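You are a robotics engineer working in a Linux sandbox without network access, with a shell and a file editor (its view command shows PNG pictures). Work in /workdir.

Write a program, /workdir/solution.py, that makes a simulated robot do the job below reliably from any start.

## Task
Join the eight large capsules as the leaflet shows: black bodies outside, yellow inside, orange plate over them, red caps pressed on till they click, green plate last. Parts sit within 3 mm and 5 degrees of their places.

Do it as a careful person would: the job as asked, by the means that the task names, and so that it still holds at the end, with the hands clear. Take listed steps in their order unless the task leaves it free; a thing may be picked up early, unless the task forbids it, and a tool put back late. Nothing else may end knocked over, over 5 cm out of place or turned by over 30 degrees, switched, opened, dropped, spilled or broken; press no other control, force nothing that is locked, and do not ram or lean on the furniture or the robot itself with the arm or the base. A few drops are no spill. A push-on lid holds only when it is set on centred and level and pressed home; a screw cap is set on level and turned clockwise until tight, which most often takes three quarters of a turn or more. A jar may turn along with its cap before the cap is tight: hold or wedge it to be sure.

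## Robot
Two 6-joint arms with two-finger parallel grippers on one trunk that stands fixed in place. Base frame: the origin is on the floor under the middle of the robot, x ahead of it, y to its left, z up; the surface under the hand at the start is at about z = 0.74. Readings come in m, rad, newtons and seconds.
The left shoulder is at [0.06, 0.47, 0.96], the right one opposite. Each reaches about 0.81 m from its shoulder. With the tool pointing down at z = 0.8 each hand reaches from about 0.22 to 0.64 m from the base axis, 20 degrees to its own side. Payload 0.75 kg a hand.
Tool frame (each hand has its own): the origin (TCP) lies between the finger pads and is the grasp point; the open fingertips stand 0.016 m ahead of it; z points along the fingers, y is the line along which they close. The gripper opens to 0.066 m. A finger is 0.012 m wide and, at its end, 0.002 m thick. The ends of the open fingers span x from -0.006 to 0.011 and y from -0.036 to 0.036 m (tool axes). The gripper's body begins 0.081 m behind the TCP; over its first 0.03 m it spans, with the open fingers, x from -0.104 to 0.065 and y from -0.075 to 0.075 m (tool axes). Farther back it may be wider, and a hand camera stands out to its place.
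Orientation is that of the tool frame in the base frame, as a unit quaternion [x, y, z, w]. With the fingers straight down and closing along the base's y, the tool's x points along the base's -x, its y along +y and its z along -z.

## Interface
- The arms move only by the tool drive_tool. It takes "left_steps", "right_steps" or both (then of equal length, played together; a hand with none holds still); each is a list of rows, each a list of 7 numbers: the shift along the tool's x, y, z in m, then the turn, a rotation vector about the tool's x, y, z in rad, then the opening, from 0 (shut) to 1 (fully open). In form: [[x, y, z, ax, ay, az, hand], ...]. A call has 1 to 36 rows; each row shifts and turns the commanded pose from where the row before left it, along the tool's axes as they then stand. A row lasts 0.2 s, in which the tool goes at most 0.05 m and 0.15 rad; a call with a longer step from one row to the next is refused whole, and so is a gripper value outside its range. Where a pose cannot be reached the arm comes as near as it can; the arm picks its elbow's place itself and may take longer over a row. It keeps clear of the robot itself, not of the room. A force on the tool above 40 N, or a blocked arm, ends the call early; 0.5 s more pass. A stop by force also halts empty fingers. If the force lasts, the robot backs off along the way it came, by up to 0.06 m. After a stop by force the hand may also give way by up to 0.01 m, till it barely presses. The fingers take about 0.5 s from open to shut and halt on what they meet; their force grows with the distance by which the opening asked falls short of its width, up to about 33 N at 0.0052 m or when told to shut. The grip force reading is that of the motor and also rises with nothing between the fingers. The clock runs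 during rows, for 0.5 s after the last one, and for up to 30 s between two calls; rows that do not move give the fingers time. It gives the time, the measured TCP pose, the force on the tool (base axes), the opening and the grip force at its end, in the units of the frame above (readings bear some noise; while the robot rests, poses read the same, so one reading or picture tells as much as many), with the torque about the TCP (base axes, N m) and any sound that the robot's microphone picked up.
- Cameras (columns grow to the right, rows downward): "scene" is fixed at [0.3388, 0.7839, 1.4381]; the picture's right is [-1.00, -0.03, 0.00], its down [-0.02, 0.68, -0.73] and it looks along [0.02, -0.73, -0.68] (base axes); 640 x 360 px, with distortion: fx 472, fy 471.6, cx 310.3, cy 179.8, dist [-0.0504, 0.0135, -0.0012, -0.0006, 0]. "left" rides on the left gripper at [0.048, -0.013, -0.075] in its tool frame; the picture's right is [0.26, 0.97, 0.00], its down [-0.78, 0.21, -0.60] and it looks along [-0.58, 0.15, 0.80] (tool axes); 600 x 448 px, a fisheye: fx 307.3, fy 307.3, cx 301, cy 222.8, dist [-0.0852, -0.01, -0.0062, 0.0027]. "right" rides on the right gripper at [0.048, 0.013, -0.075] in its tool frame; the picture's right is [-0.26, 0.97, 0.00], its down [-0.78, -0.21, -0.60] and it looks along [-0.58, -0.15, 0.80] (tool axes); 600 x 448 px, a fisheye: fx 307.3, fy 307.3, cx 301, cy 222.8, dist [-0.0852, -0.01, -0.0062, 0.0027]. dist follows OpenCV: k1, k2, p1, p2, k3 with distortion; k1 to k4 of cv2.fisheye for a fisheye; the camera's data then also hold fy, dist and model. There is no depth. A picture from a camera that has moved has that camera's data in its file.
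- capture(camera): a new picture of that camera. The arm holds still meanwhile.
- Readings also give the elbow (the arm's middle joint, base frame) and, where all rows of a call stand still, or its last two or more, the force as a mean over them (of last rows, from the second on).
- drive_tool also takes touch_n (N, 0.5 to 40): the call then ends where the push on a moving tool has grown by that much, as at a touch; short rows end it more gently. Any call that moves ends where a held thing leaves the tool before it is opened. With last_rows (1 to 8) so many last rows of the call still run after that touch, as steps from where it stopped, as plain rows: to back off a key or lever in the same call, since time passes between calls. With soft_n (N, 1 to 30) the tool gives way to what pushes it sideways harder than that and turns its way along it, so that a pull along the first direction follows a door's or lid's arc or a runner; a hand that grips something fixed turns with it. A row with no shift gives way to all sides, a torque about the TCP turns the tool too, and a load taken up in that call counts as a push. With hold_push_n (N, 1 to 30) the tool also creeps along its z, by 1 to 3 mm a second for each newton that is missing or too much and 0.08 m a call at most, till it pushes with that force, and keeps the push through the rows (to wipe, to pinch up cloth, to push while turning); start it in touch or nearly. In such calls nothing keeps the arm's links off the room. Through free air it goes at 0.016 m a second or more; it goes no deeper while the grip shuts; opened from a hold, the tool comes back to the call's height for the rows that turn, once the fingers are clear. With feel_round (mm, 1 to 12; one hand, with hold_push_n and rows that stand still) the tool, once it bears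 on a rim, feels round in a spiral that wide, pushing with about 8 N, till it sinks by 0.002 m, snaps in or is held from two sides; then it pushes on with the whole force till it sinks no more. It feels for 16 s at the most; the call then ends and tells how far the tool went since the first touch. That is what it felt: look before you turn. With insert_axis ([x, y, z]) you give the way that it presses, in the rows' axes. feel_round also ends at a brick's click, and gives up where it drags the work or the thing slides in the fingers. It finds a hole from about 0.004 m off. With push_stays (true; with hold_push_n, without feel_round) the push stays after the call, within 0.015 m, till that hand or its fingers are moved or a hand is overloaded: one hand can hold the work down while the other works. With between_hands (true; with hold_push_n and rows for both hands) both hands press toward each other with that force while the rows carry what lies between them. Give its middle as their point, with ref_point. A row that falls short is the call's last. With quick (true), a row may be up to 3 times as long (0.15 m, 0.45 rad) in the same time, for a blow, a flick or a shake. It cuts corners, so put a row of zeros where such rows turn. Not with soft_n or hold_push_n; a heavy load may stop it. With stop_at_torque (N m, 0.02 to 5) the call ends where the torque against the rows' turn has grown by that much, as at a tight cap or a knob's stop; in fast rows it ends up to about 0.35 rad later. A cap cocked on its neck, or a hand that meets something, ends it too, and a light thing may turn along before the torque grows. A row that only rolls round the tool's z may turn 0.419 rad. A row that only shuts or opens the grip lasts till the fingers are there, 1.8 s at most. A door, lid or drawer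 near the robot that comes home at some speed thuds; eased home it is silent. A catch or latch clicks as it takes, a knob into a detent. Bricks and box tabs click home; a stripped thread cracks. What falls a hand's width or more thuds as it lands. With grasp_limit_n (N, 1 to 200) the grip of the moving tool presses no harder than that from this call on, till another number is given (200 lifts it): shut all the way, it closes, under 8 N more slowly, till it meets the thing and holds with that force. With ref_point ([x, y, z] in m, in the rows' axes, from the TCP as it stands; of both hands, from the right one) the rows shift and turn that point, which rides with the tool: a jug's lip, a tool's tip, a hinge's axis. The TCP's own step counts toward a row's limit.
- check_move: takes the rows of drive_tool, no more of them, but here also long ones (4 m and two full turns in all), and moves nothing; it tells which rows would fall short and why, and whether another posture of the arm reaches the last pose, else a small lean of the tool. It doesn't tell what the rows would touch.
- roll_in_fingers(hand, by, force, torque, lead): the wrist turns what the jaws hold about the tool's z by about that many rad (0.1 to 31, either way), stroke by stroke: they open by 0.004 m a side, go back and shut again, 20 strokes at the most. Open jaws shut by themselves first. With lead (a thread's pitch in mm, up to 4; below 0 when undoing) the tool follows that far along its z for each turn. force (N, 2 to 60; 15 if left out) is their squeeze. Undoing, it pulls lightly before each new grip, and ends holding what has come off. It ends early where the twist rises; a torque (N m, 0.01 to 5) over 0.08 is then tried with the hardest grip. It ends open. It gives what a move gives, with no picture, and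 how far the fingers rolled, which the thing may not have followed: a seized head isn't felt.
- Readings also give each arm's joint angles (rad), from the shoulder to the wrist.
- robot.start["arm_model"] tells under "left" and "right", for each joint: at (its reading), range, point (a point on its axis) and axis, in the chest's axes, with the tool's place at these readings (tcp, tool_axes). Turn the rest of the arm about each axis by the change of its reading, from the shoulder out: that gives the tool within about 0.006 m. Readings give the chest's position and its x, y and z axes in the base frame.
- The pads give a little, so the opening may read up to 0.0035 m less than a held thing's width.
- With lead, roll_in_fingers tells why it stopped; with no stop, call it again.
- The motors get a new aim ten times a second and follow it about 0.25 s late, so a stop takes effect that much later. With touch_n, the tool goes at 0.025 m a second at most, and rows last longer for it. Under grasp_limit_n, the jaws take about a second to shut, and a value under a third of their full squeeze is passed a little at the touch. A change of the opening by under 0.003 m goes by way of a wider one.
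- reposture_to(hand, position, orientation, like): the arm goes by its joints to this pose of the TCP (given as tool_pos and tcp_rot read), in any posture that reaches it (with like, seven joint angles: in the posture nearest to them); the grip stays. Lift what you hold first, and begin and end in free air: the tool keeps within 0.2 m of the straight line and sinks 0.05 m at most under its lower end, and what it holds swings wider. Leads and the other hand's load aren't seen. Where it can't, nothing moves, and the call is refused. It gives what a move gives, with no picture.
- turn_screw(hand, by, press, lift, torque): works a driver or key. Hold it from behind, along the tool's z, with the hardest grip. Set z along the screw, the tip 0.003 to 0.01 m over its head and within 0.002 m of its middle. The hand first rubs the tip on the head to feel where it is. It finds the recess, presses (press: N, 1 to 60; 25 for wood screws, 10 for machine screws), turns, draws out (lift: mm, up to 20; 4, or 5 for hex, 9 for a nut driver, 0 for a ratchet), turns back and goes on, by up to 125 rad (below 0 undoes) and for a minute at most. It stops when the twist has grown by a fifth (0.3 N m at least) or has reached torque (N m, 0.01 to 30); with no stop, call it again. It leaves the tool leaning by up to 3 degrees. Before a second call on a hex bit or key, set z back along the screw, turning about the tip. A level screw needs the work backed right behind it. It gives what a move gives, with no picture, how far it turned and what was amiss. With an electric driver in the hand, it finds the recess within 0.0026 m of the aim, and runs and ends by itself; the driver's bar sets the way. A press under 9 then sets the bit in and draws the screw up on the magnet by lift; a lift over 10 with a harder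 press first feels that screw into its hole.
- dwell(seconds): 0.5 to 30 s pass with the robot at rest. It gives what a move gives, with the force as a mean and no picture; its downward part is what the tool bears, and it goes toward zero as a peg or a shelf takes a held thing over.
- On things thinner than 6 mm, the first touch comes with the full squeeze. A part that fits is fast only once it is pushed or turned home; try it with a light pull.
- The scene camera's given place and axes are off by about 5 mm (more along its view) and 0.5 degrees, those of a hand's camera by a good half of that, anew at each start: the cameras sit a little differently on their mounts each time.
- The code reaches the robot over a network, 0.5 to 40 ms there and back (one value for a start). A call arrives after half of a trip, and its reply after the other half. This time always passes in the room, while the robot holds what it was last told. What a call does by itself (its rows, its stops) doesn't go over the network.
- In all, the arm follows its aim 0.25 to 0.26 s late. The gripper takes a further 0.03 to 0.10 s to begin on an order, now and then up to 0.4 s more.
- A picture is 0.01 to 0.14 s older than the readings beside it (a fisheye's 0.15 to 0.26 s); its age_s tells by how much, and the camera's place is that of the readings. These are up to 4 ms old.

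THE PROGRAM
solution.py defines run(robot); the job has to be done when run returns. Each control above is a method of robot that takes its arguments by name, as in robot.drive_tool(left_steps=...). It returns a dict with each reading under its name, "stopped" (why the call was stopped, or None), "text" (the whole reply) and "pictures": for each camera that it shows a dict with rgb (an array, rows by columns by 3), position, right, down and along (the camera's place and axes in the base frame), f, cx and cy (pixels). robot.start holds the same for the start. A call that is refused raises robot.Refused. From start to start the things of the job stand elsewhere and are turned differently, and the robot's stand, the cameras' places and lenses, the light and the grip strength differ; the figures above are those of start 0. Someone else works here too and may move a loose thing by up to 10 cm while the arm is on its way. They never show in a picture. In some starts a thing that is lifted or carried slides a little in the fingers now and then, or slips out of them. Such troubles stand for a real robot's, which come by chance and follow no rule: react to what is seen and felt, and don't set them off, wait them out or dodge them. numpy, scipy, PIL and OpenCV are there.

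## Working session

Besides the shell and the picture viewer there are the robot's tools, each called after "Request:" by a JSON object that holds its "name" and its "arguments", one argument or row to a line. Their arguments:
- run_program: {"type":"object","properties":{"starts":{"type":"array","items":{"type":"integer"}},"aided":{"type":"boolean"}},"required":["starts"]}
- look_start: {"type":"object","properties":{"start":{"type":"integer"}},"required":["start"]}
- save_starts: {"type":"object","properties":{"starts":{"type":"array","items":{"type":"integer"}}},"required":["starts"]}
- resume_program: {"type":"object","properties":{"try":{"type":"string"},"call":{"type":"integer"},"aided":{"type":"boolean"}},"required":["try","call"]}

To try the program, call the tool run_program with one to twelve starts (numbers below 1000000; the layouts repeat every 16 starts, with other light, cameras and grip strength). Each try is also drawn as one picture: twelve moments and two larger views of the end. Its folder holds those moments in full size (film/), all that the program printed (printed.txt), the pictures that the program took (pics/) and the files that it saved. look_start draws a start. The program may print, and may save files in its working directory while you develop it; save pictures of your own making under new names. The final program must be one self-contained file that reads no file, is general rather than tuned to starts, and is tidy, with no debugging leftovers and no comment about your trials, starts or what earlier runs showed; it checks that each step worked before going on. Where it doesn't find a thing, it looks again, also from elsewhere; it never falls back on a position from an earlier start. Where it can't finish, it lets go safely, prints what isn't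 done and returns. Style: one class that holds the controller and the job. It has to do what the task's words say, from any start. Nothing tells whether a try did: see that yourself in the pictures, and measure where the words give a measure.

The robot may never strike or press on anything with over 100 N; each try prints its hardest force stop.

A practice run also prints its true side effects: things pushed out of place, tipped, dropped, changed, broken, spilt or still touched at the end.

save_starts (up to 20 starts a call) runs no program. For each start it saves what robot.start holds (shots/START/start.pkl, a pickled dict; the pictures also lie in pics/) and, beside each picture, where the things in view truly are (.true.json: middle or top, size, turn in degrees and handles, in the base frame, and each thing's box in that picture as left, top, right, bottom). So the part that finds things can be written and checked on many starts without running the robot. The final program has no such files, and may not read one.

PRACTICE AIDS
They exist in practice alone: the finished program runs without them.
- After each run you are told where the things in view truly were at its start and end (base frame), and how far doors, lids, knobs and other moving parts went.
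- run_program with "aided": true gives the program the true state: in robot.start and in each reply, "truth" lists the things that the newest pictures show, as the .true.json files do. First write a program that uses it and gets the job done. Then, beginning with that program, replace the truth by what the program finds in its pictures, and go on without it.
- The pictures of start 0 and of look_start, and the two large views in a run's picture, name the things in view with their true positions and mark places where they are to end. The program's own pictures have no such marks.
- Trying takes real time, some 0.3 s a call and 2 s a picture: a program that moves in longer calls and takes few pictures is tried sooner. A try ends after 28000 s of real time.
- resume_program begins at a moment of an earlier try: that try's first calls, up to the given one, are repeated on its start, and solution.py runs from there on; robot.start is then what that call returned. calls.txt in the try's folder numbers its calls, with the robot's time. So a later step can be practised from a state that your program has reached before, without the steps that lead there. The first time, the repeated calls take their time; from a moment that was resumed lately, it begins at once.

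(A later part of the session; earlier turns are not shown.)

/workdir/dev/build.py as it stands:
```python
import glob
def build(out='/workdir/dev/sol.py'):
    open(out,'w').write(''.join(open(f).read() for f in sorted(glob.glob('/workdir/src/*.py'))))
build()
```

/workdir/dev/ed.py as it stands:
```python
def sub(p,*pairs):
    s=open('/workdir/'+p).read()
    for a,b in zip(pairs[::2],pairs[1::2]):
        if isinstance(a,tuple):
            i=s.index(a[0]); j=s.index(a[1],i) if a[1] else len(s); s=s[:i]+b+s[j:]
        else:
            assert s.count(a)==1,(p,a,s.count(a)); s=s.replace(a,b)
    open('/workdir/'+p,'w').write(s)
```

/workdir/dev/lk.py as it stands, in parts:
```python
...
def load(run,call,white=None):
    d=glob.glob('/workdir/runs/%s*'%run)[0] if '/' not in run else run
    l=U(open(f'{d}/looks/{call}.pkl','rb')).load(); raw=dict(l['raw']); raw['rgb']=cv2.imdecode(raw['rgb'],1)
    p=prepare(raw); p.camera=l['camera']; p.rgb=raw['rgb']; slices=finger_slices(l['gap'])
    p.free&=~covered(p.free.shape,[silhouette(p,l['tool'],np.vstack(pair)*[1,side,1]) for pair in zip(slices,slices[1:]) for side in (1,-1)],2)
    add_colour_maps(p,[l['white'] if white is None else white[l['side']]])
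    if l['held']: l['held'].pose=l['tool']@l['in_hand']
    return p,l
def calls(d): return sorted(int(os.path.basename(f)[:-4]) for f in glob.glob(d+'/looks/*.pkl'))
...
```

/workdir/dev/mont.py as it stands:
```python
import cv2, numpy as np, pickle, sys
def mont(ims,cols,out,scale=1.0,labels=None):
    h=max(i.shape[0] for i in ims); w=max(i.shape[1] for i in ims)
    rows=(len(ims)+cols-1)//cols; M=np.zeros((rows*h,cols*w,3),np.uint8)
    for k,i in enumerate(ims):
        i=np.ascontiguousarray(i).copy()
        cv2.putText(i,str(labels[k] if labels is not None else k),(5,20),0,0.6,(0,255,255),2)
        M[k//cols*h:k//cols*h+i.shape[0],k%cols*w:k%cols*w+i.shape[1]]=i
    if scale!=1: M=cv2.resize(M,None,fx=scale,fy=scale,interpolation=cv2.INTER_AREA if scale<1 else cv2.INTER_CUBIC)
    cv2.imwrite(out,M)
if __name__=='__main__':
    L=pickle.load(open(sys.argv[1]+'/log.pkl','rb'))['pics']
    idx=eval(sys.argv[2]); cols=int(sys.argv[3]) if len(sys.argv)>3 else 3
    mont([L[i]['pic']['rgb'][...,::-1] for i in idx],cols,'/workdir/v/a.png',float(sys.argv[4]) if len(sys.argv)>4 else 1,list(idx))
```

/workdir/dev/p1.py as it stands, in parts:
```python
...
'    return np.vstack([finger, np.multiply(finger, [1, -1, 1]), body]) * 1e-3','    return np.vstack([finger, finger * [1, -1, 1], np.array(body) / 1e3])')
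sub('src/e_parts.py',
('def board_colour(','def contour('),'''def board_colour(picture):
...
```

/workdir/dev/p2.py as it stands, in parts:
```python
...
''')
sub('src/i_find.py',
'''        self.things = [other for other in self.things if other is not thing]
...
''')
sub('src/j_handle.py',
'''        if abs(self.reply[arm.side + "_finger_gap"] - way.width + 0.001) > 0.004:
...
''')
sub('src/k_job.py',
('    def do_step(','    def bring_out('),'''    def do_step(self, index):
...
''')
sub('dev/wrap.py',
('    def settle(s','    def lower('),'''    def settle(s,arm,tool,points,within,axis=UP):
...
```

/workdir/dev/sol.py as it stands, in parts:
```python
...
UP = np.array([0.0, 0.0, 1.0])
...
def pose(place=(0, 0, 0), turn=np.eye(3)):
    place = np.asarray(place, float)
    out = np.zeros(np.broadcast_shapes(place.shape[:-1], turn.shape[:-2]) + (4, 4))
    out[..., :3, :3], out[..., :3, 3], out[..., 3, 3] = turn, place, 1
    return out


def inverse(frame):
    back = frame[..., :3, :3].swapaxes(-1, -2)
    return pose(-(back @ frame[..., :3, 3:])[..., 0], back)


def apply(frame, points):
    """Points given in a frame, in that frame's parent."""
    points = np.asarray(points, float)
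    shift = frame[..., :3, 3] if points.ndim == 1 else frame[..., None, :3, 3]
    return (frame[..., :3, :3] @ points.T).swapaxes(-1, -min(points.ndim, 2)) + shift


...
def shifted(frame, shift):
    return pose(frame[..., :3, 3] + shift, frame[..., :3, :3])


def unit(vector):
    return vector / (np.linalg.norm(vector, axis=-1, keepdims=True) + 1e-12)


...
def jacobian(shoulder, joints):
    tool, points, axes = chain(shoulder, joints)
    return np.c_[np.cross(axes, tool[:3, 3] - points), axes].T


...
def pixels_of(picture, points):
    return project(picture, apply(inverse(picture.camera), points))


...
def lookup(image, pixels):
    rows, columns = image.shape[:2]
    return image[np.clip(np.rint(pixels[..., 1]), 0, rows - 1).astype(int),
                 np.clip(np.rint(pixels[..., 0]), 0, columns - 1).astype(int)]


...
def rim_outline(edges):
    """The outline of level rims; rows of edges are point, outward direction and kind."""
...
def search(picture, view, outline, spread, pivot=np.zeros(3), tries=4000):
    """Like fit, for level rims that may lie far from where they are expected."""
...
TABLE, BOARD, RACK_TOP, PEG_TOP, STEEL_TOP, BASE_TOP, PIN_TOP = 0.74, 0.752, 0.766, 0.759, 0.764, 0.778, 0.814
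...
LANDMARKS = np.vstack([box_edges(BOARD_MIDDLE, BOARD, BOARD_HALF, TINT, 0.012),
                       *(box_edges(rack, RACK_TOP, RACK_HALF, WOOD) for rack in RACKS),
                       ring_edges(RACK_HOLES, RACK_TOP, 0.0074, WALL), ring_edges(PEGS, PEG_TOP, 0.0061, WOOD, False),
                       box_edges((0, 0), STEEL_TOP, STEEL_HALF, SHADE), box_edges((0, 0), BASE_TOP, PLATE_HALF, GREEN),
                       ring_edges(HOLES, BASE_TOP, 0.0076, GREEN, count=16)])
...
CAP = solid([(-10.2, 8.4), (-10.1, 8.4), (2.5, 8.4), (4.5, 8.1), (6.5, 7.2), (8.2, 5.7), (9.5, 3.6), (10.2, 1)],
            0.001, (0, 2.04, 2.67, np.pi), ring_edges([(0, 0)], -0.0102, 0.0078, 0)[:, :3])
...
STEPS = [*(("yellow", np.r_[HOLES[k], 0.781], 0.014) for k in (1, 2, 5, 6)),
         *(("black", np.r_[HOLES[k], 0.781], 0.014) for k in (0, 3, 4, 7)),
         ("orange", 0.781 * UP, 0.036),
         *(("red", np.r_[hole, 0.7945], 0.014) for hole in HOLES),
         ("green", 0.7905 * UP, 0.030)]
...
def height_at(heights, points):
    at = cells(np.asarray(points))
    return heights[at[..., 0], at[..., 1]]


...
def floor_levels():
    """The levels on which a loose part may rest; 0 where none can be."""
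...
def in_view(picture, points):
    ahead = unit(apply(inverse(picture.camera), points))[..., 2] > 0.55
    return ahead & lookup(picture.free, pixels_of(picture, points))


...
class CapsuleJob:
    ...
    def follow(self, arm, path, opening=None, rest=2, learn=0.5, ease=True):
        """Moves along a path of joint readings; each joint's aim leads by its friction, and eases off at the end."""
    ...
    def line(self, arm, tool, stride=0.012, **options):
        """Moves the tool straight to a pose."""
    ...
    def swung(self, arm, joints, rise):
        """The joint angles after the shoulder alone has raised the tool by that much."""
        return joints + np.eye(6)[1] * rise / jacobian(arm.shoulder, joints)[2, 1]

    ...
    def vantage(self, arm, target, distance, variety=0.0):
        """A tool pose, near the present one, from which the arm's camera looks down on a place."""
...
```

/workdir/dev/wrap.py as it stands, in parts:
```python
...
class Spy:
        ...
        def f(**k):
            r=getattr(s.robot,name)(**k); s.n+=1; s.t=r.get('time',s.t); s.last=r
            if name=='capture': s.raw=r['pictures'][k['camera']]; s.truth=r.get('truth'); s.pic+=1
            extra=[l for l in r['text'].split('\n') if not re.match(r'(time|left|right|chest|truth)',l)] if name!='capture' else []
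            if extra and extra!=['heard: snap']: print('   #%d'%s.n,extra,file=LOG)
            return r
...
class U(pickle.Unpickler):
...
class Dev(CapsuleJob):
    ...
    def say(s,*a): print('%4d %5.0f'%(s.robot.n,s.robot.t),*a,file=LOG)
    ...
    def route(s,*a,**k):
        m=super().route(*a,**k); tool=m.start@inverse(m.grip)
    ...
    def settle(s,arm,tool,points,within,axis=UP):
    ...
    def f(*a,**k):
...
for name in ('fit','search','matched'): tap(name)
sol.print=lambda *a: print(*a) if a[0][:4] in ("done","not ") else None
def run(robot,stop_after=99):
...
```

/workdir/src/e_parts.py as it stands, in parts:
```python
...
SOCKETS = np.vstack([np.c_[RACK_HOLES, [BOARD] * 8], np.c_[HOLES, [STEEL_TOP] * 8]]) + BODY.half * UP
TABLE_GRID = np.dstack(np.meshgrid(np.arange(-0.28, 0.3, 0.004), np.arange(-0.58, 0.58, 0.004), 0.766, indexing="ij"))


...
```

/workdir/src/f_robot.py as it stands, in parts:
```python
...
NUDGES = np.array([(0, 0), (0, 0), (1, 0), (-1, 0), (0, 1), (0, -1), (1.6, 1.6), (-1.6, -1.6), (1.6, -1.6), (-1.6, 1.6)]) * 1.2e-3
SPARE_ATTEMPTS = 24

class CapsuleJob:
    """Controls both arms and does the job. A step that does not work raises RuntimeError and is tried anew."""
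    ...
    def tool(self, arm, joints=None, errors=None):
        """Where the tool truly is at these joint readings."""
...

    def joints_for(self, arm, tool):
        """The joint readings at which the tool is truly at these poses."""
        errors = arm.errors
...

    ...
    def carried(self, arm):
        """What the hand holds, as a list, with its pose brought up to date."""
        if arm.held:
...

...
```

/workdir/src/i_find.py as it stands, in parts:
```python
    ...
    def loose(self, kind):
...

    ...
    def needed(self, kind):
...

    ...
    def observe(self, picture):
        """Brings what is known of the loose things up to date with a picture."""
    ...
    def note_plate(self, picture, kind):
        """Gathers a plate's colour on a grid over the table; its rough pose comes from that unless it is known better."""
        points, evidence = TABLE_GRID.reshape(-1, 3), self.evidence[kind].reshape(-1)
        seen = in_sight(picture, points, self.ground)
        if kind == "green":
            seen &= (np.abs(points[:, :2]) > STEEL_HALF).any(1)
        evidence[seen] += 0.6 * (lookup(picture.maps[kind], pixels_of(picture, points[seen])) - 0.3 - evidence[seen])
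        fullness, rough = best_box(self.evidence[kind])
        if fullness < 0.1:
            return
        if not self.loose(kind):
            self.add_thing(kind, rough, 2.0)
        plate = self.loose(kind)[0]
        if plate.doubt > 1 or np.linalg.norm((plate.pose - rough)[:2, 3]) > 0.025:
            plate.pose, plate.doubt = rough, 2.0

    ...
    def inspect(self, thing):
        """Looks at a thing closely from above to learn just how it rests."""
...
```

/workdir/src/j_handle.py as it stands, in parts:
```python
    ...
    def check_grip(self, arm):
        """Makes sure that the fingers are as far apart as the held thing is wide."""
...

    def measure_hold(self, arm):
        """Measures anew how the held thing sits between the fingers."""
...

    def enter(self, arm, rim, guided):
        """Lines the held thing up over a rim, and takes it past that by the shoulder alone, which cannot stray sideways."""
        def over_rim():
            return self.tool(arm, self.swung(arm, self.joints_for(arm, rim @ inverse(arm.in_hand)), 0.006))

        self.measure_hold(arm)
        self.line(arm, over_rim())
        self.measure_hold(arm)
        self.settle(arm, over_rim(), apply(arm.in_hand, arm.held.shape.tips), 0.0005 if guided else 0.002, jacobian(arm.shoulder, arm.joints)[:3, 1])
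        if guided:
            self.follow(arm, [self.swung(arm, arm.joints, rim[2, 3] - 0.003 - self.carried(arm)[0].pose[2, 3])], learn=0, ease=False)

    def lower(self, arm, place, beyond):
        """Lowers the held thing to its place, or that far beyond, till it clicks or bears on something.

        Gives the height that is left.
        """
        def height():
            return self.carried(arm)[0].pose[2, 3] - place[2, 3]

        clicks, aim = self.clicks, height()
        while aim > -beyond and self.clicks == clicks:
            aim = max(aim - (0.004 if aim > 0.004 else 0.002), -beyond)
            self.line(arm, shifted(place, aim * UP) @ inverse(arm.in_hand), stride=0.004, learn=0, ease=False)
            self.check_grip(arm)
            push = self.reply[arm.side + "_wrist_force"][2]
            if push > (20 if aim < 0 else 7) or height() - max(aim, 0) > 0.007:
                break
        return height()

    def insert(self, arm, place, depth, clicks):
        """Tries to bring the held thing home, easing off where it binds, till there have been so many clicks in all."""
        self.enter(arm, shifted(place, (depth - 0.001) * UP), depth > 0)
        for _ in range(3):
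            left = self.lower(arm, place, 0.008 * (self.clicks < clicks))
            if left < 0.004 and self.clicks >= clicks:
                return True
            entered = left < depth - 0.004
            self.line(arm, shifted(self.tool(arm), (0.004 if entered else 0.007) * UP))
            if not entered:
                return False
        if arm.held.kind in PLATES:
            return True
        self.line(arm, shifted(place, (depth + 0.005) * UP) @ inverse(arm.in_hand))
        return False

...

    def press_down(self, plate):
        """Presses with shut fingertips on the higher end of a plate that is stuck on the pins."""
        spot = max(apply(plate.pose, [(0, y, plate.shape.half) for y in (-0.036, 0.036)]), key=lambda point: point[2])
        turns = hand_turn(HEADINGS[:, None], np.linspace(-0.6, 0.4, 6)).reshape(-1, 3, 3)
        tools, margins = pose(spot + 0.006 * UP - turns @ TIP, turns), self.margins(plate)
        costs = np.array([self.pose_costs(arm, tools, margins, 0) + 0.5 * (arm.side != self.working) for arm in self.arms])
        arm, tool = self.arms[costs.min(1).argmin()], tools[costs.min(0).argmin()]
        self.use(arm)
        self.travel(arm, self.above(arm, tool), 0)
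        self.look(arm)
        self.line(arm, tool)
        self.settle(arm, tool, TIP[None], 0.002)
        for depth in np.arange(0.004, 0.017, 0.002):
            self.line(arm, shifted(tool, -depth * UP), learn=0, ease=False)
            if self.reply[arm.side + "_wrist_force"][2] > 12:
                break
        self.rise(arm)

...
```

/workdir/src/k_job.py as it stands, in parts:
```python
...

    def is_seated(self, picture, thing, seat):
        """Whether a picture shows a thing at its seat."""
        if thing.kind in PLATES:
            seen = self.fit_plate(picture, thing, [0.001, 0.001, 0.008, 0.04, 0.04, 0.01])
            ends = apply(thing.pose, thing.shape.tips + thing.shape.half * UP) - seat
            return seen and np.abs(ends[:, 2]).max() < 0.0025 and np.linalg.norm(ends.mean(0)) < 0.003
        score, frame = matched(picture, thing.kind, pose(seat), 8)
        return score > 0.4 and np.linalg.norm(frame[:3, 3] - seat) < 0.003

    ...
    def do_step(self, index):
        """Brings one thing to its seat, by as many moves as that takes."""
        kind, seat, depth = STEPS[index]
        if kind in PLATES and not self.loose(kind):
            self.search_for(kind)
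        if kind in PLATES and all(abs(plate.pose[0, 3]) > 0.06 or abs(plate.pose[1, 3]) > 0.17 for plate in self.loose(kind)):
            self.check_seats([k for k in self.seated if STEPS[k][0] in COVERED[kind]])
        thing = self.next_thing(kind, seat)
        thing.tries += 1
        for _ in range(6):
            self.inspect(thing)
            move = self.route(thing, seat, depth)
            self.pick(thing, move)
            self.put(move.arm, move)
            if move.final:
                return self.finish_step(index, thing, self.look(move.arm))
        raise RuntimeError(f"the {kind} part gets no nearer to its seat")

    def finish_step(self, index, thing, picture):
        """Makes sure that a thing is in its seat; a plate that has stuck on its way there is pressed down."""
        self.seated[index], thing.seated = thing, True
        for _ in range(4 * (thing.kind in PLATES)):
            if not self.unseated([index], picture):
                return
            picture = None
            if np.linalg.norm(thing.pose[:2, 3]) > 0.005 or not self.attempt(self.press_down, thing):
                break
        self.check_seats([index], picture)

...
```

```bash
cd /workdir/dev; cat > p3.py <<'E'
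from ed import sub
sub('src/e_parts.py',
'''TABLE_GRID = np.dstack(np.meshgrid(np.arange(-0.28, 0.3, 0.004), np.arange(-0.58, 0.58, 0.004), 0.766, indexing="ij"))
''','''TABLE_GRID = np.dstack(np.meshgrid(np.arange(-0.28, 0.3, 0.004), np.arange(-0.58, 0.58, 0.004), 0, indexing="ij"))
TABLE_GRID[..., 2] = np.maximum(height_at(floor_levels(), TABLE_GRID), BOARD) + 0.013
''')
sub('src/i_find.py',
'''        if kind == "green":
''','''        if kind == "green" and self.needed("orange"):
''')
sub('src/j_handle.py',
('    def enter(','        for _ in range(3):\n            left = self.lower'),'''    def line_up(self, arm, rim, within):
        """Holds the thing a little over a rim, on the arc along which the shoulder alone will take it down."""
        def over_rim():
            return self.tool(arm, self.swung(arm, self.joints_for(arm, rim @ inverse(arm.in_hand)), 0.006))

        self.measure_hold(arm)
        self.line(arm, over_rim())
        self.measure_hold(arm)
        self.settle(arm, over_rim(), apply(arm.in_hand, arm.held.shape.tips), within, jacobian(arm.shoulder, arm.joints)[:3, 1])

    def lower(self, arm, place, depth, beyond):
        """Lowers the held thing to its place, or that far beyond, till it clicks or bears on something.

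        It passes the rim by the shoulder alone, which cannot stray sideways. Gives the height that is left.
        """
        def height():
            return self.carried(arm)[0].pose[2, 3] - place[2, 3]

        clicks, aim = self.clicks, height()
        while aim > -beyond and self.clicks == clicks:
            aim = max(aim - (0.004 if aim > 0.004 else 0.002), -beyond)
            if height() > depth - 0.003 > 0:
                self.follow(arm, [self.swung(arm, arm.joints, aim - height())], learn=0, ease=False)
            else:
                self.line(arm, shifted(place, aim * UP) @ inverse(arm.in_hand), stride=0.004, learn=0, ease=False)
            self.check_grip(arm)
            if self.reply[arm.side + "_wrist_force"][2] > (20 if aim < 0 else 7) or height() - max(aim, 0) > 0.008:
                break
        return height()

    def insert(self, arm, place, depth, clicks):
        """Tries to bring the held thing home, easing off where it binds, till there have been so many clicks in all."""
        self.line_up(arm, shifted(place, (depth - 0.001) * UP), 0.0005 if depth else 0.002)
''',
'left = self.lower(arm, place, 0.008 * (self.clicks < clicks))','left = self.lower(arm, place, depth, 0.008 * (self.clicks < clicks))',
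'if left < 0.004 and self.clicks >= clicks:','if left < 0.005 and self.clicks >= clicks:',
'entered = left < depth - 0.004','entered = left < depth - 0.004',)
sub('src/k_job.py',
'''            self.inspect(thing)
            move = self.route(thing, seat, depth)
''','''            self.inspect(thing)
            if thing.shape is not CAP and np.linalg.norm((thing.pose[:3, 3] - seat) * [1, 1, 0.1]) < 0.003:
                return self.finish_step(index, thing)
            move = self.route(thing, seat, depth)
''',
'def finish_step(self, index, thing, picture):','def finish_step(self, index, thing, picture=None):')
sub('dev/wrap.py',
('    def enter(s','    def press_down('),'',
('    def lower(s','    def is_seated('),'''    def lower(s,arm,place,depth,beyond):
        s.trace=[]; c=s.clicks; left=super().lower(arm,place,depth,beyond); s.say('  lower left %.1f'%(left*1e3),'click'*(s.clicks-c),' '.join(s.trace)); return left
''')
E
python p3.py; python build.py; cat > prof.py <<'E'
from lk import *
import cProfile,pstats
d='/workdir/runs/022_start12'
job=Dev.__new__(Dev); job.__dict__.update(U(open(glob.glob(d+'/state_408_*')[0],'rb')).load()); job.robot=SimpleNamespace(n=0,t=0,truth=None); job.O=np.zeros(3); job.last_place=np.zeros(3)
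def tm(name,f):
    t=time.process_time(); r=f(); print(name,'%.2f'%(time.process_time()-t)); return r
pr=cProfile.Profile(); pr.enable()
p,l=tm('load',lambda:load(d,412))
tm('observe',lambda:job.observe(p))
th=min(job.loose('red'),key=lambda t:np.linalg.norm(t.pose[:2,3]-[.029,-.185]))
tm('route',lambda:CapsuleJob.route(job,th,STEPS[10][1],.014))
arm=job.arms[1]
tm('vantage',lambda:job.vantage(arm,th.pose[:3,3],.15))
tm('skyline',job.skyline); tm('margins',job.margins)
tm('search',lambda:sol.search(p,inverse(p.camera),rim_outline(LANDMARKS),np.diag([.002]*3+[.005]*3),p.camera[:3,3]))
pr.disable(); s=io.StringIO(); pstats.Stats(pr,stream=s).sort_stats('tottime').print_stats(10); print('\n'.join(x[:150] for x in s.getvalue().split('\n')[6:18]))
E
python prof.py; python -c "import cv2; print(cv2.getNumThreads())"; nproc; env | grep -i "thread\|omp"
```

```text
load 0.04
observe 0.31
route 0.07
vantage 0.04
skyline 0.03
margins 0.01
search 0.04
       36    0.102    0.003    0.102    0.003 {filter2D}
      202    0.098    0.000    0.098    0.000 {matchTemplate}
       33    0.051    0.002    0.051    0.002 {dilate}
       73    0.039    0.001    0.041    0.001 /workdir/dev/sol.py:476(raise_area)
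      496    0.021    0.000    0.022    0.000 /workdir/dev/sol.py:42(apply)
      428    0.018    0.000    0.025    0.000 /workdir/dev/sol.py:189(lookup)
     1359    0.015    0.000    0.015    0.000 {method 'reduce' of 'numpy.ufunc' objects}
        4    0.014    0.003    0.058    0.014 /workdir/dev/sol.py:1040(pose_costs)
        5    0.009    0.002    0.019    0.004 /workdir/dev/sol.py:548(in_sight)


2
2
```

```bash
cd /workdir; ls -l --time-style=full-iso runs/023_start12/dev.log runs/023_start12/looks/824.pkl | cut -c30-80; cat > solution.py <<'E'
import sys; sys.path.insert(0,'/workdir/dev')
import wrap
def run(robot):
    wrap.run(robot)
E
sed -i 's/^SPARE_ATTEMPTS = 24/SPARE_ATTEMPTS = 24/' src/f_robot.py
python - <<'E'
import sys; sys.path.insert(0,'/workdir/dev')
from ed import sub
sub('dev/wrap.py','sol.print=lambda','sol.SPARE_ATTEMPTS=6\nsol.print=lambda')
E
(nohup sh -c 'for i in $(seq 60); do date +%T; top -b -n1 | head -12 | tail -10; sleep 60; done' > /tmp/top.log 2>&1 &)
```

```text
86 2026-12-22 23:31:17.383889014 +0000 runs/023_sta
38 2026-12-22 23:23:09.303871175 +0000 runs/023_sta
```

Request:
{"name": "run_program", "arguments": {
  "starts": [3,4,5,10,13,14],
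  "aided": true
}}

```text
start 3: the program ran to its end; ended at 1491 s after 791 calls; force stops 1, the hardest at 40 N; side effects: none; picture: runs/024_start3/film.png
truly, at the start (base frame, m): large charcoal capsule body middle [0.515, 0.214, 0.769], turned -45.0 degrees; large turmeric capsule body middle [0.567, 0.076, 0.769], turned 161.0 degrees; large turmeric capsule body middle [0.607, -0.031, 0.757], turned 9.0 degrees; large charcoal capsule body middle [0.55, 0.221, 0.769], turned 56.0 degrees; large charcoal capsule body middle [0.28, 0.074, 0.769], turned -102.0 degrees; large turmeric capsule body middle [0.572, 0.018, 0.769], turned 146.0 degrees; large turmeric capsule body middle [0.316, 0.296, 0.769], turned 111.0 degrees; large charcoal capsule body middle [0.279, 0.12, 0.769], turned -129.0 degrees; large middle plate middle [0.345, 0.01, 0.767], turned -90.0 degrees; large capping plate middle [0.493, -0.326, 0.756], turned 84.0 degrees; large red cap middle [0.639, -0.107, 0.749], turned -155.0 degrees; large red cap middle [0.247, -0.036, 0.75], turned -133.0 degrees; large red cap middle [0.312, -0.144, 0.762], turned 127.0 degrees; large red cap middle [0.394, -0.142, 0.762], turned -140.0 degrees; large red cap middle [0.539, -0.025, 0.762], turned -83.0 degrees; large red cap middle [0.398, -0.097, 0.762], turned -168.0 degrees
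truly, at the end (base frame, m): large charcoal capsule body middle [0.485, 0.063, 0.781], turned -103.0 degrees; large turmeric capsule body middle [0.457, -0.007, 0.781], turned -52.0 degrees; large charcoal capsule body middle [0.456, 0.063, 0.781], turned -8.0 degrees; large turmeric capsule body middle [0.457, 0.028, 0.781], turned -59.0 degrees; large charcoal capsule body middle [0.457, -0.045, 0.781], turned 103.0 degrees; large middle plate middle [0.47, 0.01, 0.781], turned -90.0 degrees; large capping plate middle [0.493, -0.327, 0.756], turned 84.0 degrees; large red cap middle [0.335, -0.079, 0.761], turned -158.0 degrees; large red cap middle [0.334, 0.078, 0.761], turned 45.0 degrees; large red cap middle [0.312, -0.144, 0.762], turned 126.0 degrees; large red cap middle [0.484, 0.028, 0.795], turned 127.0 degrees; large red cap middle [0.484, -0.044, 0.795], turned -2.0 degrees; large red cap middle [0.485, -0.008, 0.795], turned 28.0 degrees; large red cap middle [0.408, -0.342, 0.75], turned -72.0 degrees; large red cap middle [0.327, -0.197, 0.762], turned -169.0 degrees; cloth tray middle [0.375, -0.825, 0.762], turned -90.0 degrees
not done: step 13 (red), step 14 (red), step 15 (red), step 16 (red), step 17 (red), step 18 (green)

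start 4: the program ran to its end; ended at 1619 s after 1101 calls; force stops 0; side effects: none; picture: runs/024_start4/film.png
truly, at the start (base frame, m): large charcoal capsule body middle [0.346, 0.161, 0.769], turned -79.0 degrees; large turmeric capsule body middle [0.36, 0.125, 0.769], turned 170.0 degrees; large turmeric capsule body middle [0.655, -0.077, 0.757], turned -61.0 degrees; large charcoal capsule body middle [0.327, 0.052, 0.769], turned 27.0 degrees; large charcoal capsule body middle [0.329, -0.025, 0.769], turned 157.0 degrees; large turmeric capsule body middle [0.607, 0.228, 0.769], turned -31.0 degrees; large turmeric capsule body middle [0.445, -0.023, 0.769], turned -93.0 degrees; large charcoal capsule body middle [0.547, 0.165, 0.769], turned -9.0 degrees; large middle plate middle [0.395, -0.04, 0.767], turned -90.0 degrees; large capping plate middle [0.61, -0.253, 0.77], turned -90.0 degrees; large red cap middle [0.367, -0.35, 0.762], turned -170.0 degrees; large red cap middle [0.617, -0.029, 0.762], turned 89.0 degrees; large red cap middle [0.41, -0.375, 0.75], turned 55.0 degrees; large red cap middle [0.424, -0.292, 0.762], turned -104.0 degrees; large red cap middle [0.519, -0.348, 0.762], turned -115.0 degrees; large red cap middle [0.541, -0.262, 0.762], turned 25.0 degrees
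truly, at the end (base frame, m): large charcoal capsule body middle [0.507, 0.015, 0.781], turned 145.0 degrees; large turmeric capsule body middle [0.507, -0.058, 0.781], turned 91.0 degrees; large turmeric capsule body middle [0.535, -0.021, 0.781], turned -104.0 degrees; large charcoal capsule body middle [0.507, -0.094, 0.781], turned -52.0 degrees; large charcoal capsule body middle [0.535, -0.094, 0.781], turned 56.0 degrees; large turmeric capsule body middle [0.506, -0.022, 0.781], turned -64.0 degrees; large turmeric capsule body middle [0.534, -0.058, 0.781], turned -101.0 degrees; large charcoal capsule body middle [0.535, 0.015, 0.781], turned -137.0 degrees; large middle plate middle [0.521, -0.04, 0.781], turned -90.0 degrees; large capping plate middle [0.521, -0.04, 0.79], turned -90.0 degrees; large red cap middle [0.507, -0.094, 0.795], turned 1.0 degrees; large red cap middle [0.535, -0.094, 0.795], turned 158.0 degrees; large red cap middle [0.506, -0.022, 0.795], turned -155.0 degrees; large red cap middle [0.535, -0.021, 0.795], turned -14.0 degrees; large red cap middle [0.535, 0.015, 0.795], turned 13.0 degrees; large red cap middle [0.534, -0.058, 0.795], turned -96.0 degrees
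done

start 5: the program ran to its end; ended at 2403 s after 1647 calls; force stops 0; side effects: none; picture: runs/024_start5/film.png
truly, at the start (base frame, m): large charcoal capsule body middle [0.401, 0.443, 0.757], turned -132.0 degrees; large turmeric capsule body middle [0.409, 0.288, 0.769], turned 17.0 degrees; large turmeric capsule body middle [0.404, 0.409, 0.769], turned 79.0 degrees; large charcoal capsule body middle [0.601, 0.454, 0.757], turned 16.0 degrees; large charcoal capsule body middle [0.363, 0.255, 0.757], turned -157.0 degrees; large turmeric capsule body middle [0.462, 0.486, 0.757], turned 88.0 degrees; large turmeric capsule body middle [0.646, 0.262, 0.769], turned -17.0 degrees; large charcoal capsule body middle [0.686, 0.193, 0.769], turned 173.0 degrees; large middle plate middle [0.445, 0.11, 0.767], turned -90.0 degrees; large capping plate middle [0.66, -0.103, 0.77], turned -90.0 degrees; large red cap middle [0.439, -0.262, 0.749], turned 50.0 degrees; large red cap middle [0.421, -0.146, 0.762], turned -135.0 degrees; large red cap middle [0.609, -0.231, 0.75], turned 164.0 degrees; large red cap middle [0.494, 0.243, 0.762], turned 158.0 degrees; large red cap middle [0.516, -0.055, 0.762], turned -90.0 degrees; large red cap middle [0.391, -0.061, 0.762], turned -178.0 degrees
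truly, at the end (base frame, m): large charcoal capsule body middle [0.556, 0.164, 0.781], turned 62.0 degrees; large middle plate middle [0.57, 0.11, 0.781], turned -90.0 degrees; large capping plate middle [0.66, -0.103, 0.77], turned -90.0 degrees; large red cap middle [0.353, -0.053, 0.75], turned 36.0 degrees; large red cap middle [0.585, 0.056, 0.795], turned -149.0 degrees; large red cap middle [0.557, 0.128, 0.795], turned -120.0 degrees; large red cap middle [0.585, 0.128, 0.795], turned 154.0 degrees; large red cap middle [0.585, 0.092, 0.795], turned 32.0 degrees; large red cap middle [0.557, 0.055, 0.795], turned -72.0 degrees; large red cap middle [0.556, 0.092, 0.795], turned -152.0 degrees; large red cap middle [0.584, 0.164, 0.795], turned 120.0 degrees; cloth tray middle [0.475, -0.725, 0.762], turned -90.0 degrees
not done: step 17 (red), step 18 (green)

start 10: the program ran to its end; ended at 889 s after 434 calls; force stops 0; side effects: none; picture: runs/024_start10/film.png
truly, at the start (base frame, m): large charcoal capsule body middle [0.612, 0.113, 0.769], turned -69.0 degrees; large turmeric capsule body middle [0.592, 0.307, 0.769], turned 74.0 degrees; large turmeric capsule body middle [0.615, 0.074, 0.769], turned -25.0 degrees; large charcoal capsule body middle [0.541, 0.256, 0.769], turned -52.0 degrees; large charcoal capsule body middle [0.476, 0.424, 0.757], turned 95.0 degrees; large turmeric capsule body middle [0.355, 0.271, 0.769], turned 114.0 degrees; large turmeric capsule body middle [0.59, 0.351, 0.769], turned 112.0 degrees; large charcoal capsule body middle [0.559, 0.408, 0.757], turned -115.0 degrees; large middle plate middle [0.395, 0.06, 0.767], turned -90.0 degrees; large capping plate middle [0.61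, -0.153, 0.77], turned -90.0 degrees; large red cap middle [0.316, -0.027, 0.75], turned 162.0 degrees; large red cap middle [0.475, 0.196, 0.762], turned 5.0 degrees; large red cap middle [0.594, 0.04, 0.762], turned 129.0 degrees; large red cap middle [0.514, -0.288, 0.75], turned 42.0 degrees; large red cap middle [0.309, 0.04, 0.75], turned 0.0 degrees; large red cap middle [0.345, -0.243, 0.762], turned 118.0 degrees
truly, at the end (base frame, m): large charcoal capsule body middle [0.612, 0.113, 0.769], turned -69.0 degrees; large turmeric capsule body middle [0.534, 0.078, 0.781], turned 66.0 degrees; large turmeric capsule body middle [0.533, 0.043, 0.781], turned -25.0 degrees; large charcoal capsule body middle [0.541, 0.256, 0.769], turned -52.0 degrees; large charcoal capsule body middle [0.476, 0.424, 0.757], turned 95.0 degrees; large turmeric capsule body middle [0.507, 0.078, 0.781], turned -73.0 degrees; large turmeric capsule body middle [0.506, 0.042, 0.781], turned -173.0 degrees; large charcoal capsule body middle [0.559, 0.408, 0.757], turned -115.0 degrees; large middle plate middle [0.395, 0.06, 0.767], turned -90.0 degrees; large capping plate middle [0.61, -0.153, 0.77], turned -90.0 degrees; large red cap middle [0.316, -0.027, 0.75], turned 162.0 degrees; large red cap middle [0.475, 0.196, 0.762], turned 5.0 degrees; large red cap middle [0.373, -0.122, 0.762], turned 102.0 degrees; large red cap middle [0.514, -0.288, 0.75], turned 42.0 degrees; large red cap middle [0.309, 0.04, 0.75], turned 0.0 degrees; large red cap middle [0.345, -0.243, 0.762], turned 118.0 degrees
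not done: step 5 (black), step 6 (black), step 7 (black), step 8 (black), step 9 (orange), step 10 (red), step 11 (red), step 12 (red), step 13 (red), step 14 (red), step 15 (red), step 16 (red), step 17 (red), step 18 (green)

start 13: the program ran to its end; ended at 2476 s after 955 calls; force stops 0; side effects: none; picture: runs/024_start13/film.png
truly, at the start (base frame, m): large charcoal capsule body middle [0.299, 0.067, 0.747], turned 95.0 degrees; large turmeric capsule body middle [0.375, 0.259, 0.757], turned -71.0 degrees; large turmeric capsule body middle [0.33, -0.006, 0.769], turned 63.0 degrees; large charcoal capsule body middle [0.578, 0.202, 0.769], turned 56.0 degrees; large charcoal capsule body middle [0.516, 0.285, 0.757], turned -176.0 degrees; large turmeric capsule body middle [0.459, -0.23, 0.769], turned 51.0 degrees; large turmeric capsule body middle [0.557, 0.114, 0.769], turned -20.0 degrees; large charcoal capsule body middle [0.562, 0.047, 0.769], turned -87.0 degrees; large middle plate middle [0.395, -0.09, 0.767], turned -90.0 degrees; large capping plate middle [0.578, -0.435, 0.756], turned -75.0 degrees; large red cap middle [0.306, -0.276, 0.75], turned 44.0 degrees; large red cap middle [0.389, -0.469, 0.75], turned -107.0 degrees; large red cap middle [0.453, -0.101, 0.762], turned 178.0 degrees; large red cap middle [0.34, -0.298, 0.762], turned 78.0 degrees; large red cap middle [0.594, 0.01, 0.762], turned 19.0 degrees; large red cap middle [0.467, -0.357, 0.762], turned 99.0 degrees
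truly, at the end (base frame, m): large charcoal capsule body middle [0.299, 0.067, 0.747], turned 95.0 degrees; large turmeric capsule body middle [0.507, -0.072, 0.781], turned 101.0 degrees; large turmeric capsule body middle [0.506, -0.108, 0.781], turned -79.0 degrees; large charcoal capsule body middle [0.534, -0.036, 0.781], turned 94.0 degrees; large charcoal capsule body middle [0.506, -0.144, 0.781], turned 124.0 degrees; large turmeric capsule body middle [0.534, -0.108, 0.781], turned -91.0 degrees; large turmeric capsule body middle [0.534, -0.072, 0.781], turned 17.0 degrees; large charcoal capsule body middle [0.534, -0.143, 0.781], turned 175.0 degrees; large middle plate middle [0.395, -0.09, 0.767], turned -90.0 degrees; large capping plate middle [0.578, -0.436, 0.756], turned -75.0 degrees; large red cap middle [0.306, -0.276, 0.75], turned 44.0 degrees; large red cap middle [0.389, -0.469, 0.75], turned -107.0 degrees; large red cap middle [0.453, -0.101, 0.762], turned 178.0 degrees; large red cap middle [0.34, -0.298, 0.762], turned 78.0 degrees; large red cap middle [0.594, 0.01, 0.762], turned 19.0 degrees; large red cap middle [0.467, -0.357, 0.762], turned 99.0 degrees
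not done: step 8 (black), step 9 (orange), step 10 (red), step 11 (red), step 12 (red), step 13 (red), step 14 (red), step 15 (red), step 16 (red), step 17 (red), step 18 (green)

start 14: the program ran to its end; ended at 2324 s after 1687 calls; force stops 0; side effects: none; picture: runs/024_start14/film.png
truly, at the start (base frame, m): large charcoal capsule body middle [0.42, 0.225, 0.769], turned -6.0 degrees; large turmeric capsule body middle [0.677, 0.223, 0.769], turned -146.0 degrees; large turmeric capsule body middle [0.618, 0.172, 0.769], turned -42.0 degrees; large charcoal capsule body middle [0.673, -0.051, 0.769], turned 77.0 degrees; large charcoal capsule body middle [0.382, 0.252, 0.769], turned 57.0 degrees; large turmeric capsule body middle [0.504, 0.218, 0.769], turned -100.0 degrees; large turmeric capsule body middle [0.358, -0.027, 0.757], turned 90.0 degrees; large charcoal capsule body middle [0.391, 0.295, 0.769], turned -84.0 degrees; large middle plate middle [0.445, 0.01, 0.767], turned -90.0 degrees; large capping plate middle [0.511, -0.398, 0.746], turned -7.0 degrees; large red cap middle [0.425, -0.263, 0.762], turned 143.0 degrees; large red cap middle [0.379, -0.323, 0.75], turned 156.0 degrees; large red cap middle [0.538, -0.282, 0.762], turned -137.0 degrees; large red cap middle [0.687, -0.124, 0.762], turned 162.0 degrees; large red cap middle [0.61, -0.256, 0.762], turned 141.0 degrees; large red cap middle [0.469, -0.138, 0.762], turned -127.0 degrees
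truly, at the end (base frame, m): large turmeric capsule body middle [0.556, 0.028, 0.781], turned -161.0 degrees; large charcoal capsule body middle [0.556, 0.064, 0.781], turned 119.0 degrees; large middle plate middle [0.571, 0.01, 0.781], turned -90.0 degrees; large capping plate middle [0.511, -0.398, 0.746], turned -7.0 degrees; large red cap middle [0.557, -0.044, 0.795], turned -124.0 degrees; large red cap middle [0.585, 0.063, 0.795], turned 21.0 degrees; large red cap middle [0.557, -0.008, 0.795], turned -129.0 degrees; large red cap middle [0.584, -0.044, 0.795], turned -151.0 degrees; large red cap middle [0.585, 0.028, 0.795], turned -74.0 degrees; large red cap middle [0.585, -0.008, 0.795], turned 170.0 degrees; large red cap middle [0.351, -0.006, 0.75], turned -135.0 degrees; large red cap middle [0.742, -0.239, 0.748], turned 88.0 degrees; green t-shirt middle [0.521, 0.75, 0.77], its own corners (two of the hem, then the upper outer ends) [[0.421, 0.766, 0.746], [0.565, 0.832, 0.753], [0.563, 0.804, 0.745], [0.441, 0.708, 0.745]], the middle of its top edge [0.556, 0.731, 0.754], 22% lying open; cloth tray middle [0.475, -0.825, 0.762], turned -90.0 degrees
not done: step 16 (red), step 17 (red), step 18 (green)
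```

```bash
cd /workdir; sed -n '30,52p' /tmp/top.log | cut -c1-100; for s in 3 4 5 10 13 14; do echo "== $s"; grep "SETBACK\|#\|SEARCH\|EARLY\|PRESS" runs/024_start$s/dev.log | cut -c1-150 | head -22; done
```

```text
   15 root      20   0       0      0      0 I   5.0   0.0   0:02.25 rcu_preem+
 3160 root      20   0       0      0      0 I   5.0   0.0   0:34.16 kdamond.0
 5016 agent     20   0  504780 127892  55896 S   5.0   3.1   0:11.59 python3.13
    1 root      10 -10   73364  19136  10164 S   0.0   0.5   1:01.84 process_a+
00:01:55
%Cpu(s): 92.5 us,  0.0 sy,  0.0 ni,  5.0 id,  0.0 wa,  0.0 hi,  0.0 si,  2.5 st 
MiB Mem :   3984.8 total,   2796.4 free,    934.8 used,    482.3 buff/cache     
MiB Swap:      0.0 total,      0.0 free,      0.0 used.   3050.0 avail Mem 

  PID USER      PR  NI    VIRT    RES    SHR S  %CPU  %MEM     TIME+ COMMAND
 5049 agent     20   0  534844 158360  56192 R  94.2   3.9   0:14.61 python3.13
 5024 agent     20   0  546280 169900  56272 R  84.3   4.2   0:17.96 python3.13
    1 root      10 -10   73472  19332  10164 S   5.0   0.5   1:02.37 process_a+
    2 root      20   0       0      0      0 S   0.0   0.0   0:00.01 kthreadd
    3 root      20   0       0      0      0 S   0.0   0.0   0:00.00 pool_work+
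00:02:56
%Cpu(s): 34.1 us,  2.4 sy,  0.0 ni, 61.0 id,  0.0 wa,  0.0 hi,  2.4 si,  0.0 st 
MiB Mem :   3984.8 total,   2616.0 free,   1025.0 used,    573.8 buff/cache     
MiB Swap:      0.0 total,      0.0 free,      0.0 used.   2959.8 avail Mem 

  PID USER      PR  NI    VIRT    RES    SHR S  %CPU  %MEM     TIME+ COMMAND
 5016 agent     20   0  542160 164660  56088 S  49.3   4.0   0:19.26 python3.13
 5024 agent     20   0  556116 178776  56272 S  24.6   4.4   0:22.58 python3.13
== 3
  38    81 EARLY red
  62   132 SEARCH yellow
 196   388 SEARCH yellow
 203   414 SETBACK do_step the yellow part is not where it was seen
 204   415 SEARCH yellow
 220   453 SETBACK do_step the yellow part is not where it was seen
 221   455 SEARCH yellow
 227   467 SETBACK do_step the yellow part is not where it was seen
 228   469 SEARCH yellow
 252   531 SETBACK do_step the yellow part is not where it was seen
 253   532 SEARCH yellow
 290   640 SETBACK do_step no loose yellow part is in sight
 291   642 SEARCH yellow
 316   704 SETBACK do_step the yellow part is not where it was seen
 319   708 SETBACK do_step the yellow part is not where it was seen
 322   712 SETBACK do_step the yellow part is not where it was seen
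 331   732 SETBACK do_step the yellow part is not where it was seen
 332   734 SEARCH yellow
 336   742 SETBACK do_step the yellow part is not where it was seen
 337   744 SEARCH yellow
   #506 ['stops so far: 1, the hardest at 40 N', 'stopped in row 1 (left hand): the force on the tool passed its limit at 40 N (the readings are from 
   #507 ['stops so far: 1, the hardest at 40 N']
== 4
  38    82 EARLY red
  41    97 SETBACK bring_out the red part is not where it was seen
  42    99 SEARCH yellow
 576   914 SETBACK do_step the red part does not go into its place
 660  1008 SETBACK set_aside the red part does not go into its place
== 5
 598   883 SETBACK do_step the red part does not go into its place
 914  1298 SETBACK do_step the red part does not go into its place
 916  1300 SETBACK set_aside the red part sits badly in the hand
1062  1496 SETBACK do_step the red part does not go into its place
1214  1786 SETBACK do_step the red part sits badly in the hand
1216  1788 SETBACK set_aside the red part sits badly in the hand
1512  2166 SETBACK do_step the red part does not go into its place
1514  2167 SETBACK set_aside the red part sits badly in the hand
1522  2189 SETBACK do_step the red part is not where it was seen
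1603  2317 SETBACK do_step the red part sits badly in the hand
1605  2318 SETBACK set_aside the red part sits badly in the hand
1643  2386 SETBACK do_step there is no way to take the red part
== 10
  38    82 EARLY red
  59   119 SEARCH yellow
 187   346 SEARCH yellow
 212   419 SETBACK do_step the yellow part is not where it was seen
 213   420 SEARCH yellow
 223   437 SETBACK do_step the yellow part is not where it was seen
 232   454 SETBACK do_step the yellow part is not where it was seen
 241   473 SETBACK do_step the yellow part is not where it was seen
 242   475 SEARCH yellow
 250   489 SETBACK do_step the yellow part is not where it was seen
 251   490 SEARCH yellow
 288   609 SETBACK do_step the yellow part is not where it was seen
 289   611 SEARCH yellow
 313   670 SETBACK do_step the yellow part is not where it was seen
 320   680 SETBACK do_step the yellow part is not where it was seen
 329   697 SETBACK do_step the yellow part is not where it was seen
 340   728 SETBACK do_step the yellow part is not where it was seen
 343   732 SETBACK do_step the yellow part is not where it was seen
 344   733 SEARCH yellow
 350   743 SETBACK do_step the yellow part has moved
 351   745 SEARCH yellow
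 362   767 SETBACK do_step the yellow part is not where it was seen
== 13
  38    83 EARLY red
  44    98 SETBACK bring_out the red part has moved
 281   474 SETBACK do_step there is no way to take the black part
 347   577 SETBACK do_step there is no way to take the black part
 350   581 SETBACK do_step there is no way to take the black part
 351   583 SEARCH black
 386   689 SETBACK do_step the black part is not where it was seen
 387   691 SEARCH black
 424   782 SETBACK do_step there is no way to take the black part
 425   785 SEARCH black
 469   928 SETBACK do_step there is no way to take the black part
 470   931 SEARCH black
 513  1066 SETBACK do_step there is no way to take the black part
 514  1069 SEARCH black
 557  1210 SETBACK do_step there is no way to take the black part
 558  1212 SEARCH black
 604  1365 SETBACK do_step there is no way to take the black part
 605  1368 SEARCH black
 646  1504 SETBACK do_step there is no way to take the black part
 647  1507 SEARCH black
 689  1636 SETBACK do_step there is no way to take the black part
 690  1638 SEARCH black
== 14
 489   792 SETBACK do_step the red part sits badly in the hand
 491   794 SETBACK set_aside the red part sits badly in the hand
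 497   806 SETBACK do_step the right camera cannot get over that place
 803  1196 SETBACK do_step the red part does not go into its place
 979  1421 SETBACK do_step the red part does not go into its place
1267  1796 SETBACK do_step the red part does not go into its place
1269  1798 SETBACK set_aside the red part sits badly in the hand
1393  1935 SETBACK do_step the red part does not go into its place
1395  1936 SETBACK set_aside the red part sits badly in the hand
1565  2152 SETBACK do_step the red part does not go into its place
1567  2153 SETBACK set_aside the red part sits badly in the hand
1632  2234 SETBACK do_step the right camera cannot get over that place
1638  2250 SETBACK do_step the red part has moved
```

```bash
cd /workdir; for s in 3 10 4; do grep "base err\|found" runs/024_start$s/dev.log | cut -c1-330 | head -5; done; cd dev; cat > e15.py <<'E'
from lk import *
run,kind,x,y=sys.argv[1],sys.argv[2],float(sys.argv[3])/1e3,float(sys.argv[4])/1e3
d=glob.glob('/workdir/runs/%s*'%run)[0]; out=[]; floor=floor_levels()
for c in calls(d):
    l=U(open(f'{d}/looks/{c}.pkl','rb')).load()
    if l['caller']!='view': continue
    cc=np.array([x,y,.769]); v=l['camera'][:3,3]-cc
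    if unit(v)[2]>0.75 and np.linalg.norm(v)<0.33:
        p,l=load(d,c)
        if not in_view(p,cc[None])[0]: continue
        px=pixels_of(p,cc+.017*UP); f=lookup(p.features,px)-l['white']
        out.append('%d d%d a%d map%.1f L%.2f rg%.2f gb%.2f'%(c,np.linalg.norm(v)*1e3,np.degrees(np.arccos(unit(v)[2])),lookup(p.maps[kind],px),f[0],f[1]/2-f[2],f[1]/2+f[2]))
print('\n'.join(out[:int(sys.argv[5])]))
E
python e15.py 024_start10 yellow 95 14 10
```

```text
  38    81 base err (3.5,1.9,-0.0) things g(20, -332) y(102, 7) b(-190, 65) b(-191, 110) b(80, 210) b(45, 203) r(-62, -354) r(170, -117) r(-158, -154) r(-74, -109) r(-78, -154) y(136, -39) r(-145, -207) r(69, -35)
  83   194   found ['(101.5,7.2,769.0)', '(136.0,-40.5,757.0)', '(98.4,66.0,769.0)']
 201   408   found ['(-21.8,-29.9,795.0)', '(2.6,-31.0,795.0)', '(2.5,1.5,795.0)']
 218   448   found ['(0.6,-25.9,795.0)']
 225   462   found ['(5.0,5.5,795.0)']
  38    82 base err (11.1,13.0,-0.0) things g(96, -216) b(21, 195) r(-46, 137) r(63, -348) r(-211, -20) r(-5, -348) r(-203, -87) r(-132, -236) r(-175, -305) b(91, 53) r(74, -21) o(-128, 0) y(95, 14) b(-43, 364) b(39, 348) y(74, 249) y(71, 292)
  95   214   found ['(94.9,12.3,769.0)', '(72.0,247.2,769.0)', '(70.0,291.9,769.0)']
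 209   406   found ['(-15.2,-32.4,795.0)']
 215   424   found ['(-99.8,-4.9,786.9)', '(-95.8,74.8,786.9)']
 248   485   found ['(-165.2,211.4,769.0)', '(9.7,-1.2,795.0)']
  38    82 base err (4.6,-0.1,-0.0) things g(92, -220) b(-193, 92) b(-191, 15) r(-7, -325) r(-11, -345) r(-153, -312) r(-110, -335) y(-75, 17) r(97, 11) r(-98, -255) r(21, -226) r(80, -90) y(135, -36) y(-162, 165) b(27, 204) o(-128, -4) b(-174, 200)
  67   161   found ['(-73.9,13.5,769.0)', '(135.2,-36.5,757.0)', '(-161.2,165.3,769.0)', '(86.2,269.6,769.0)']
6 d302 a33 map0.9 L-0.15 rg0.15 gb0.61
20 d257 a23 map1.0 L-0.19 rg0.19 gb0.66
24 d314 a31 map0.8 L-0.20 rg0.09 gb0.61
38 d253 a8 map1.0 L-0.27 rg0.12 gb0.80
61 d232 a19 map1.0 L-0.26 rg0.14 gb0.70
75 d257 a8 map1.0 L-0.26 rg0.14 gb0.73
83 d300 a35 map0.9 L-0.16 rg0.13 gb0.62
91 d267 a24 map1.0 L-0.19 rg0.15 gb0.73
98 d151 a2 map1.0 L-0.36 rg0.25 gb0.99
204 d237 a13 map0.0 L0.00 rg-0.02 gb0.01
```

```bash
cd /workdir/dev; python e15.py 024_start10 yellow -165 211 8;  python e15.py 024_start3 yellow -154 286 6; python lk.py 024_start10 14,16,18,20 2 0.9
```

```text
27 d275 a23 map0.9 L-0.23 rg0.09 gb0.74
30 d325 a38 map1.0 L-0.25 rg0.16 gb0.71
36 d268 a19 map1.0 L-0.31 rg0.22 gb0.81
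65 d247 a27 map1.0 L-0.25 rg0.12 gb0.73
73 d239 a28 map1.0 L-0.26 rg0.14 gb0.73
192 d300 a37 map1.0 L-0.26 rg0.12 gb0.74
194 d286 a24 map1.0 L-0.27 rg0.16 gb0.70
196 d323 a35 map0.9 L-0.24 rg0.09 gb0.72
27 d279 a24 map1.0 L-0.23 rg0.16 gb0.72
34 d274 a21 map1.0 L-0.25 rg0.19 gb0.67
36 d302 a33 map1.0 L-0.23 rg0.17 gb0.76
83 d211 a26 map1.0 L-0.24 rg0.17 gb0.72
250 d276 a24 map1.0 L-0.22 rg0.15 gb0.67
259 d231 a21 map1.0 L-0.22 rg0.14 gb0.72
```

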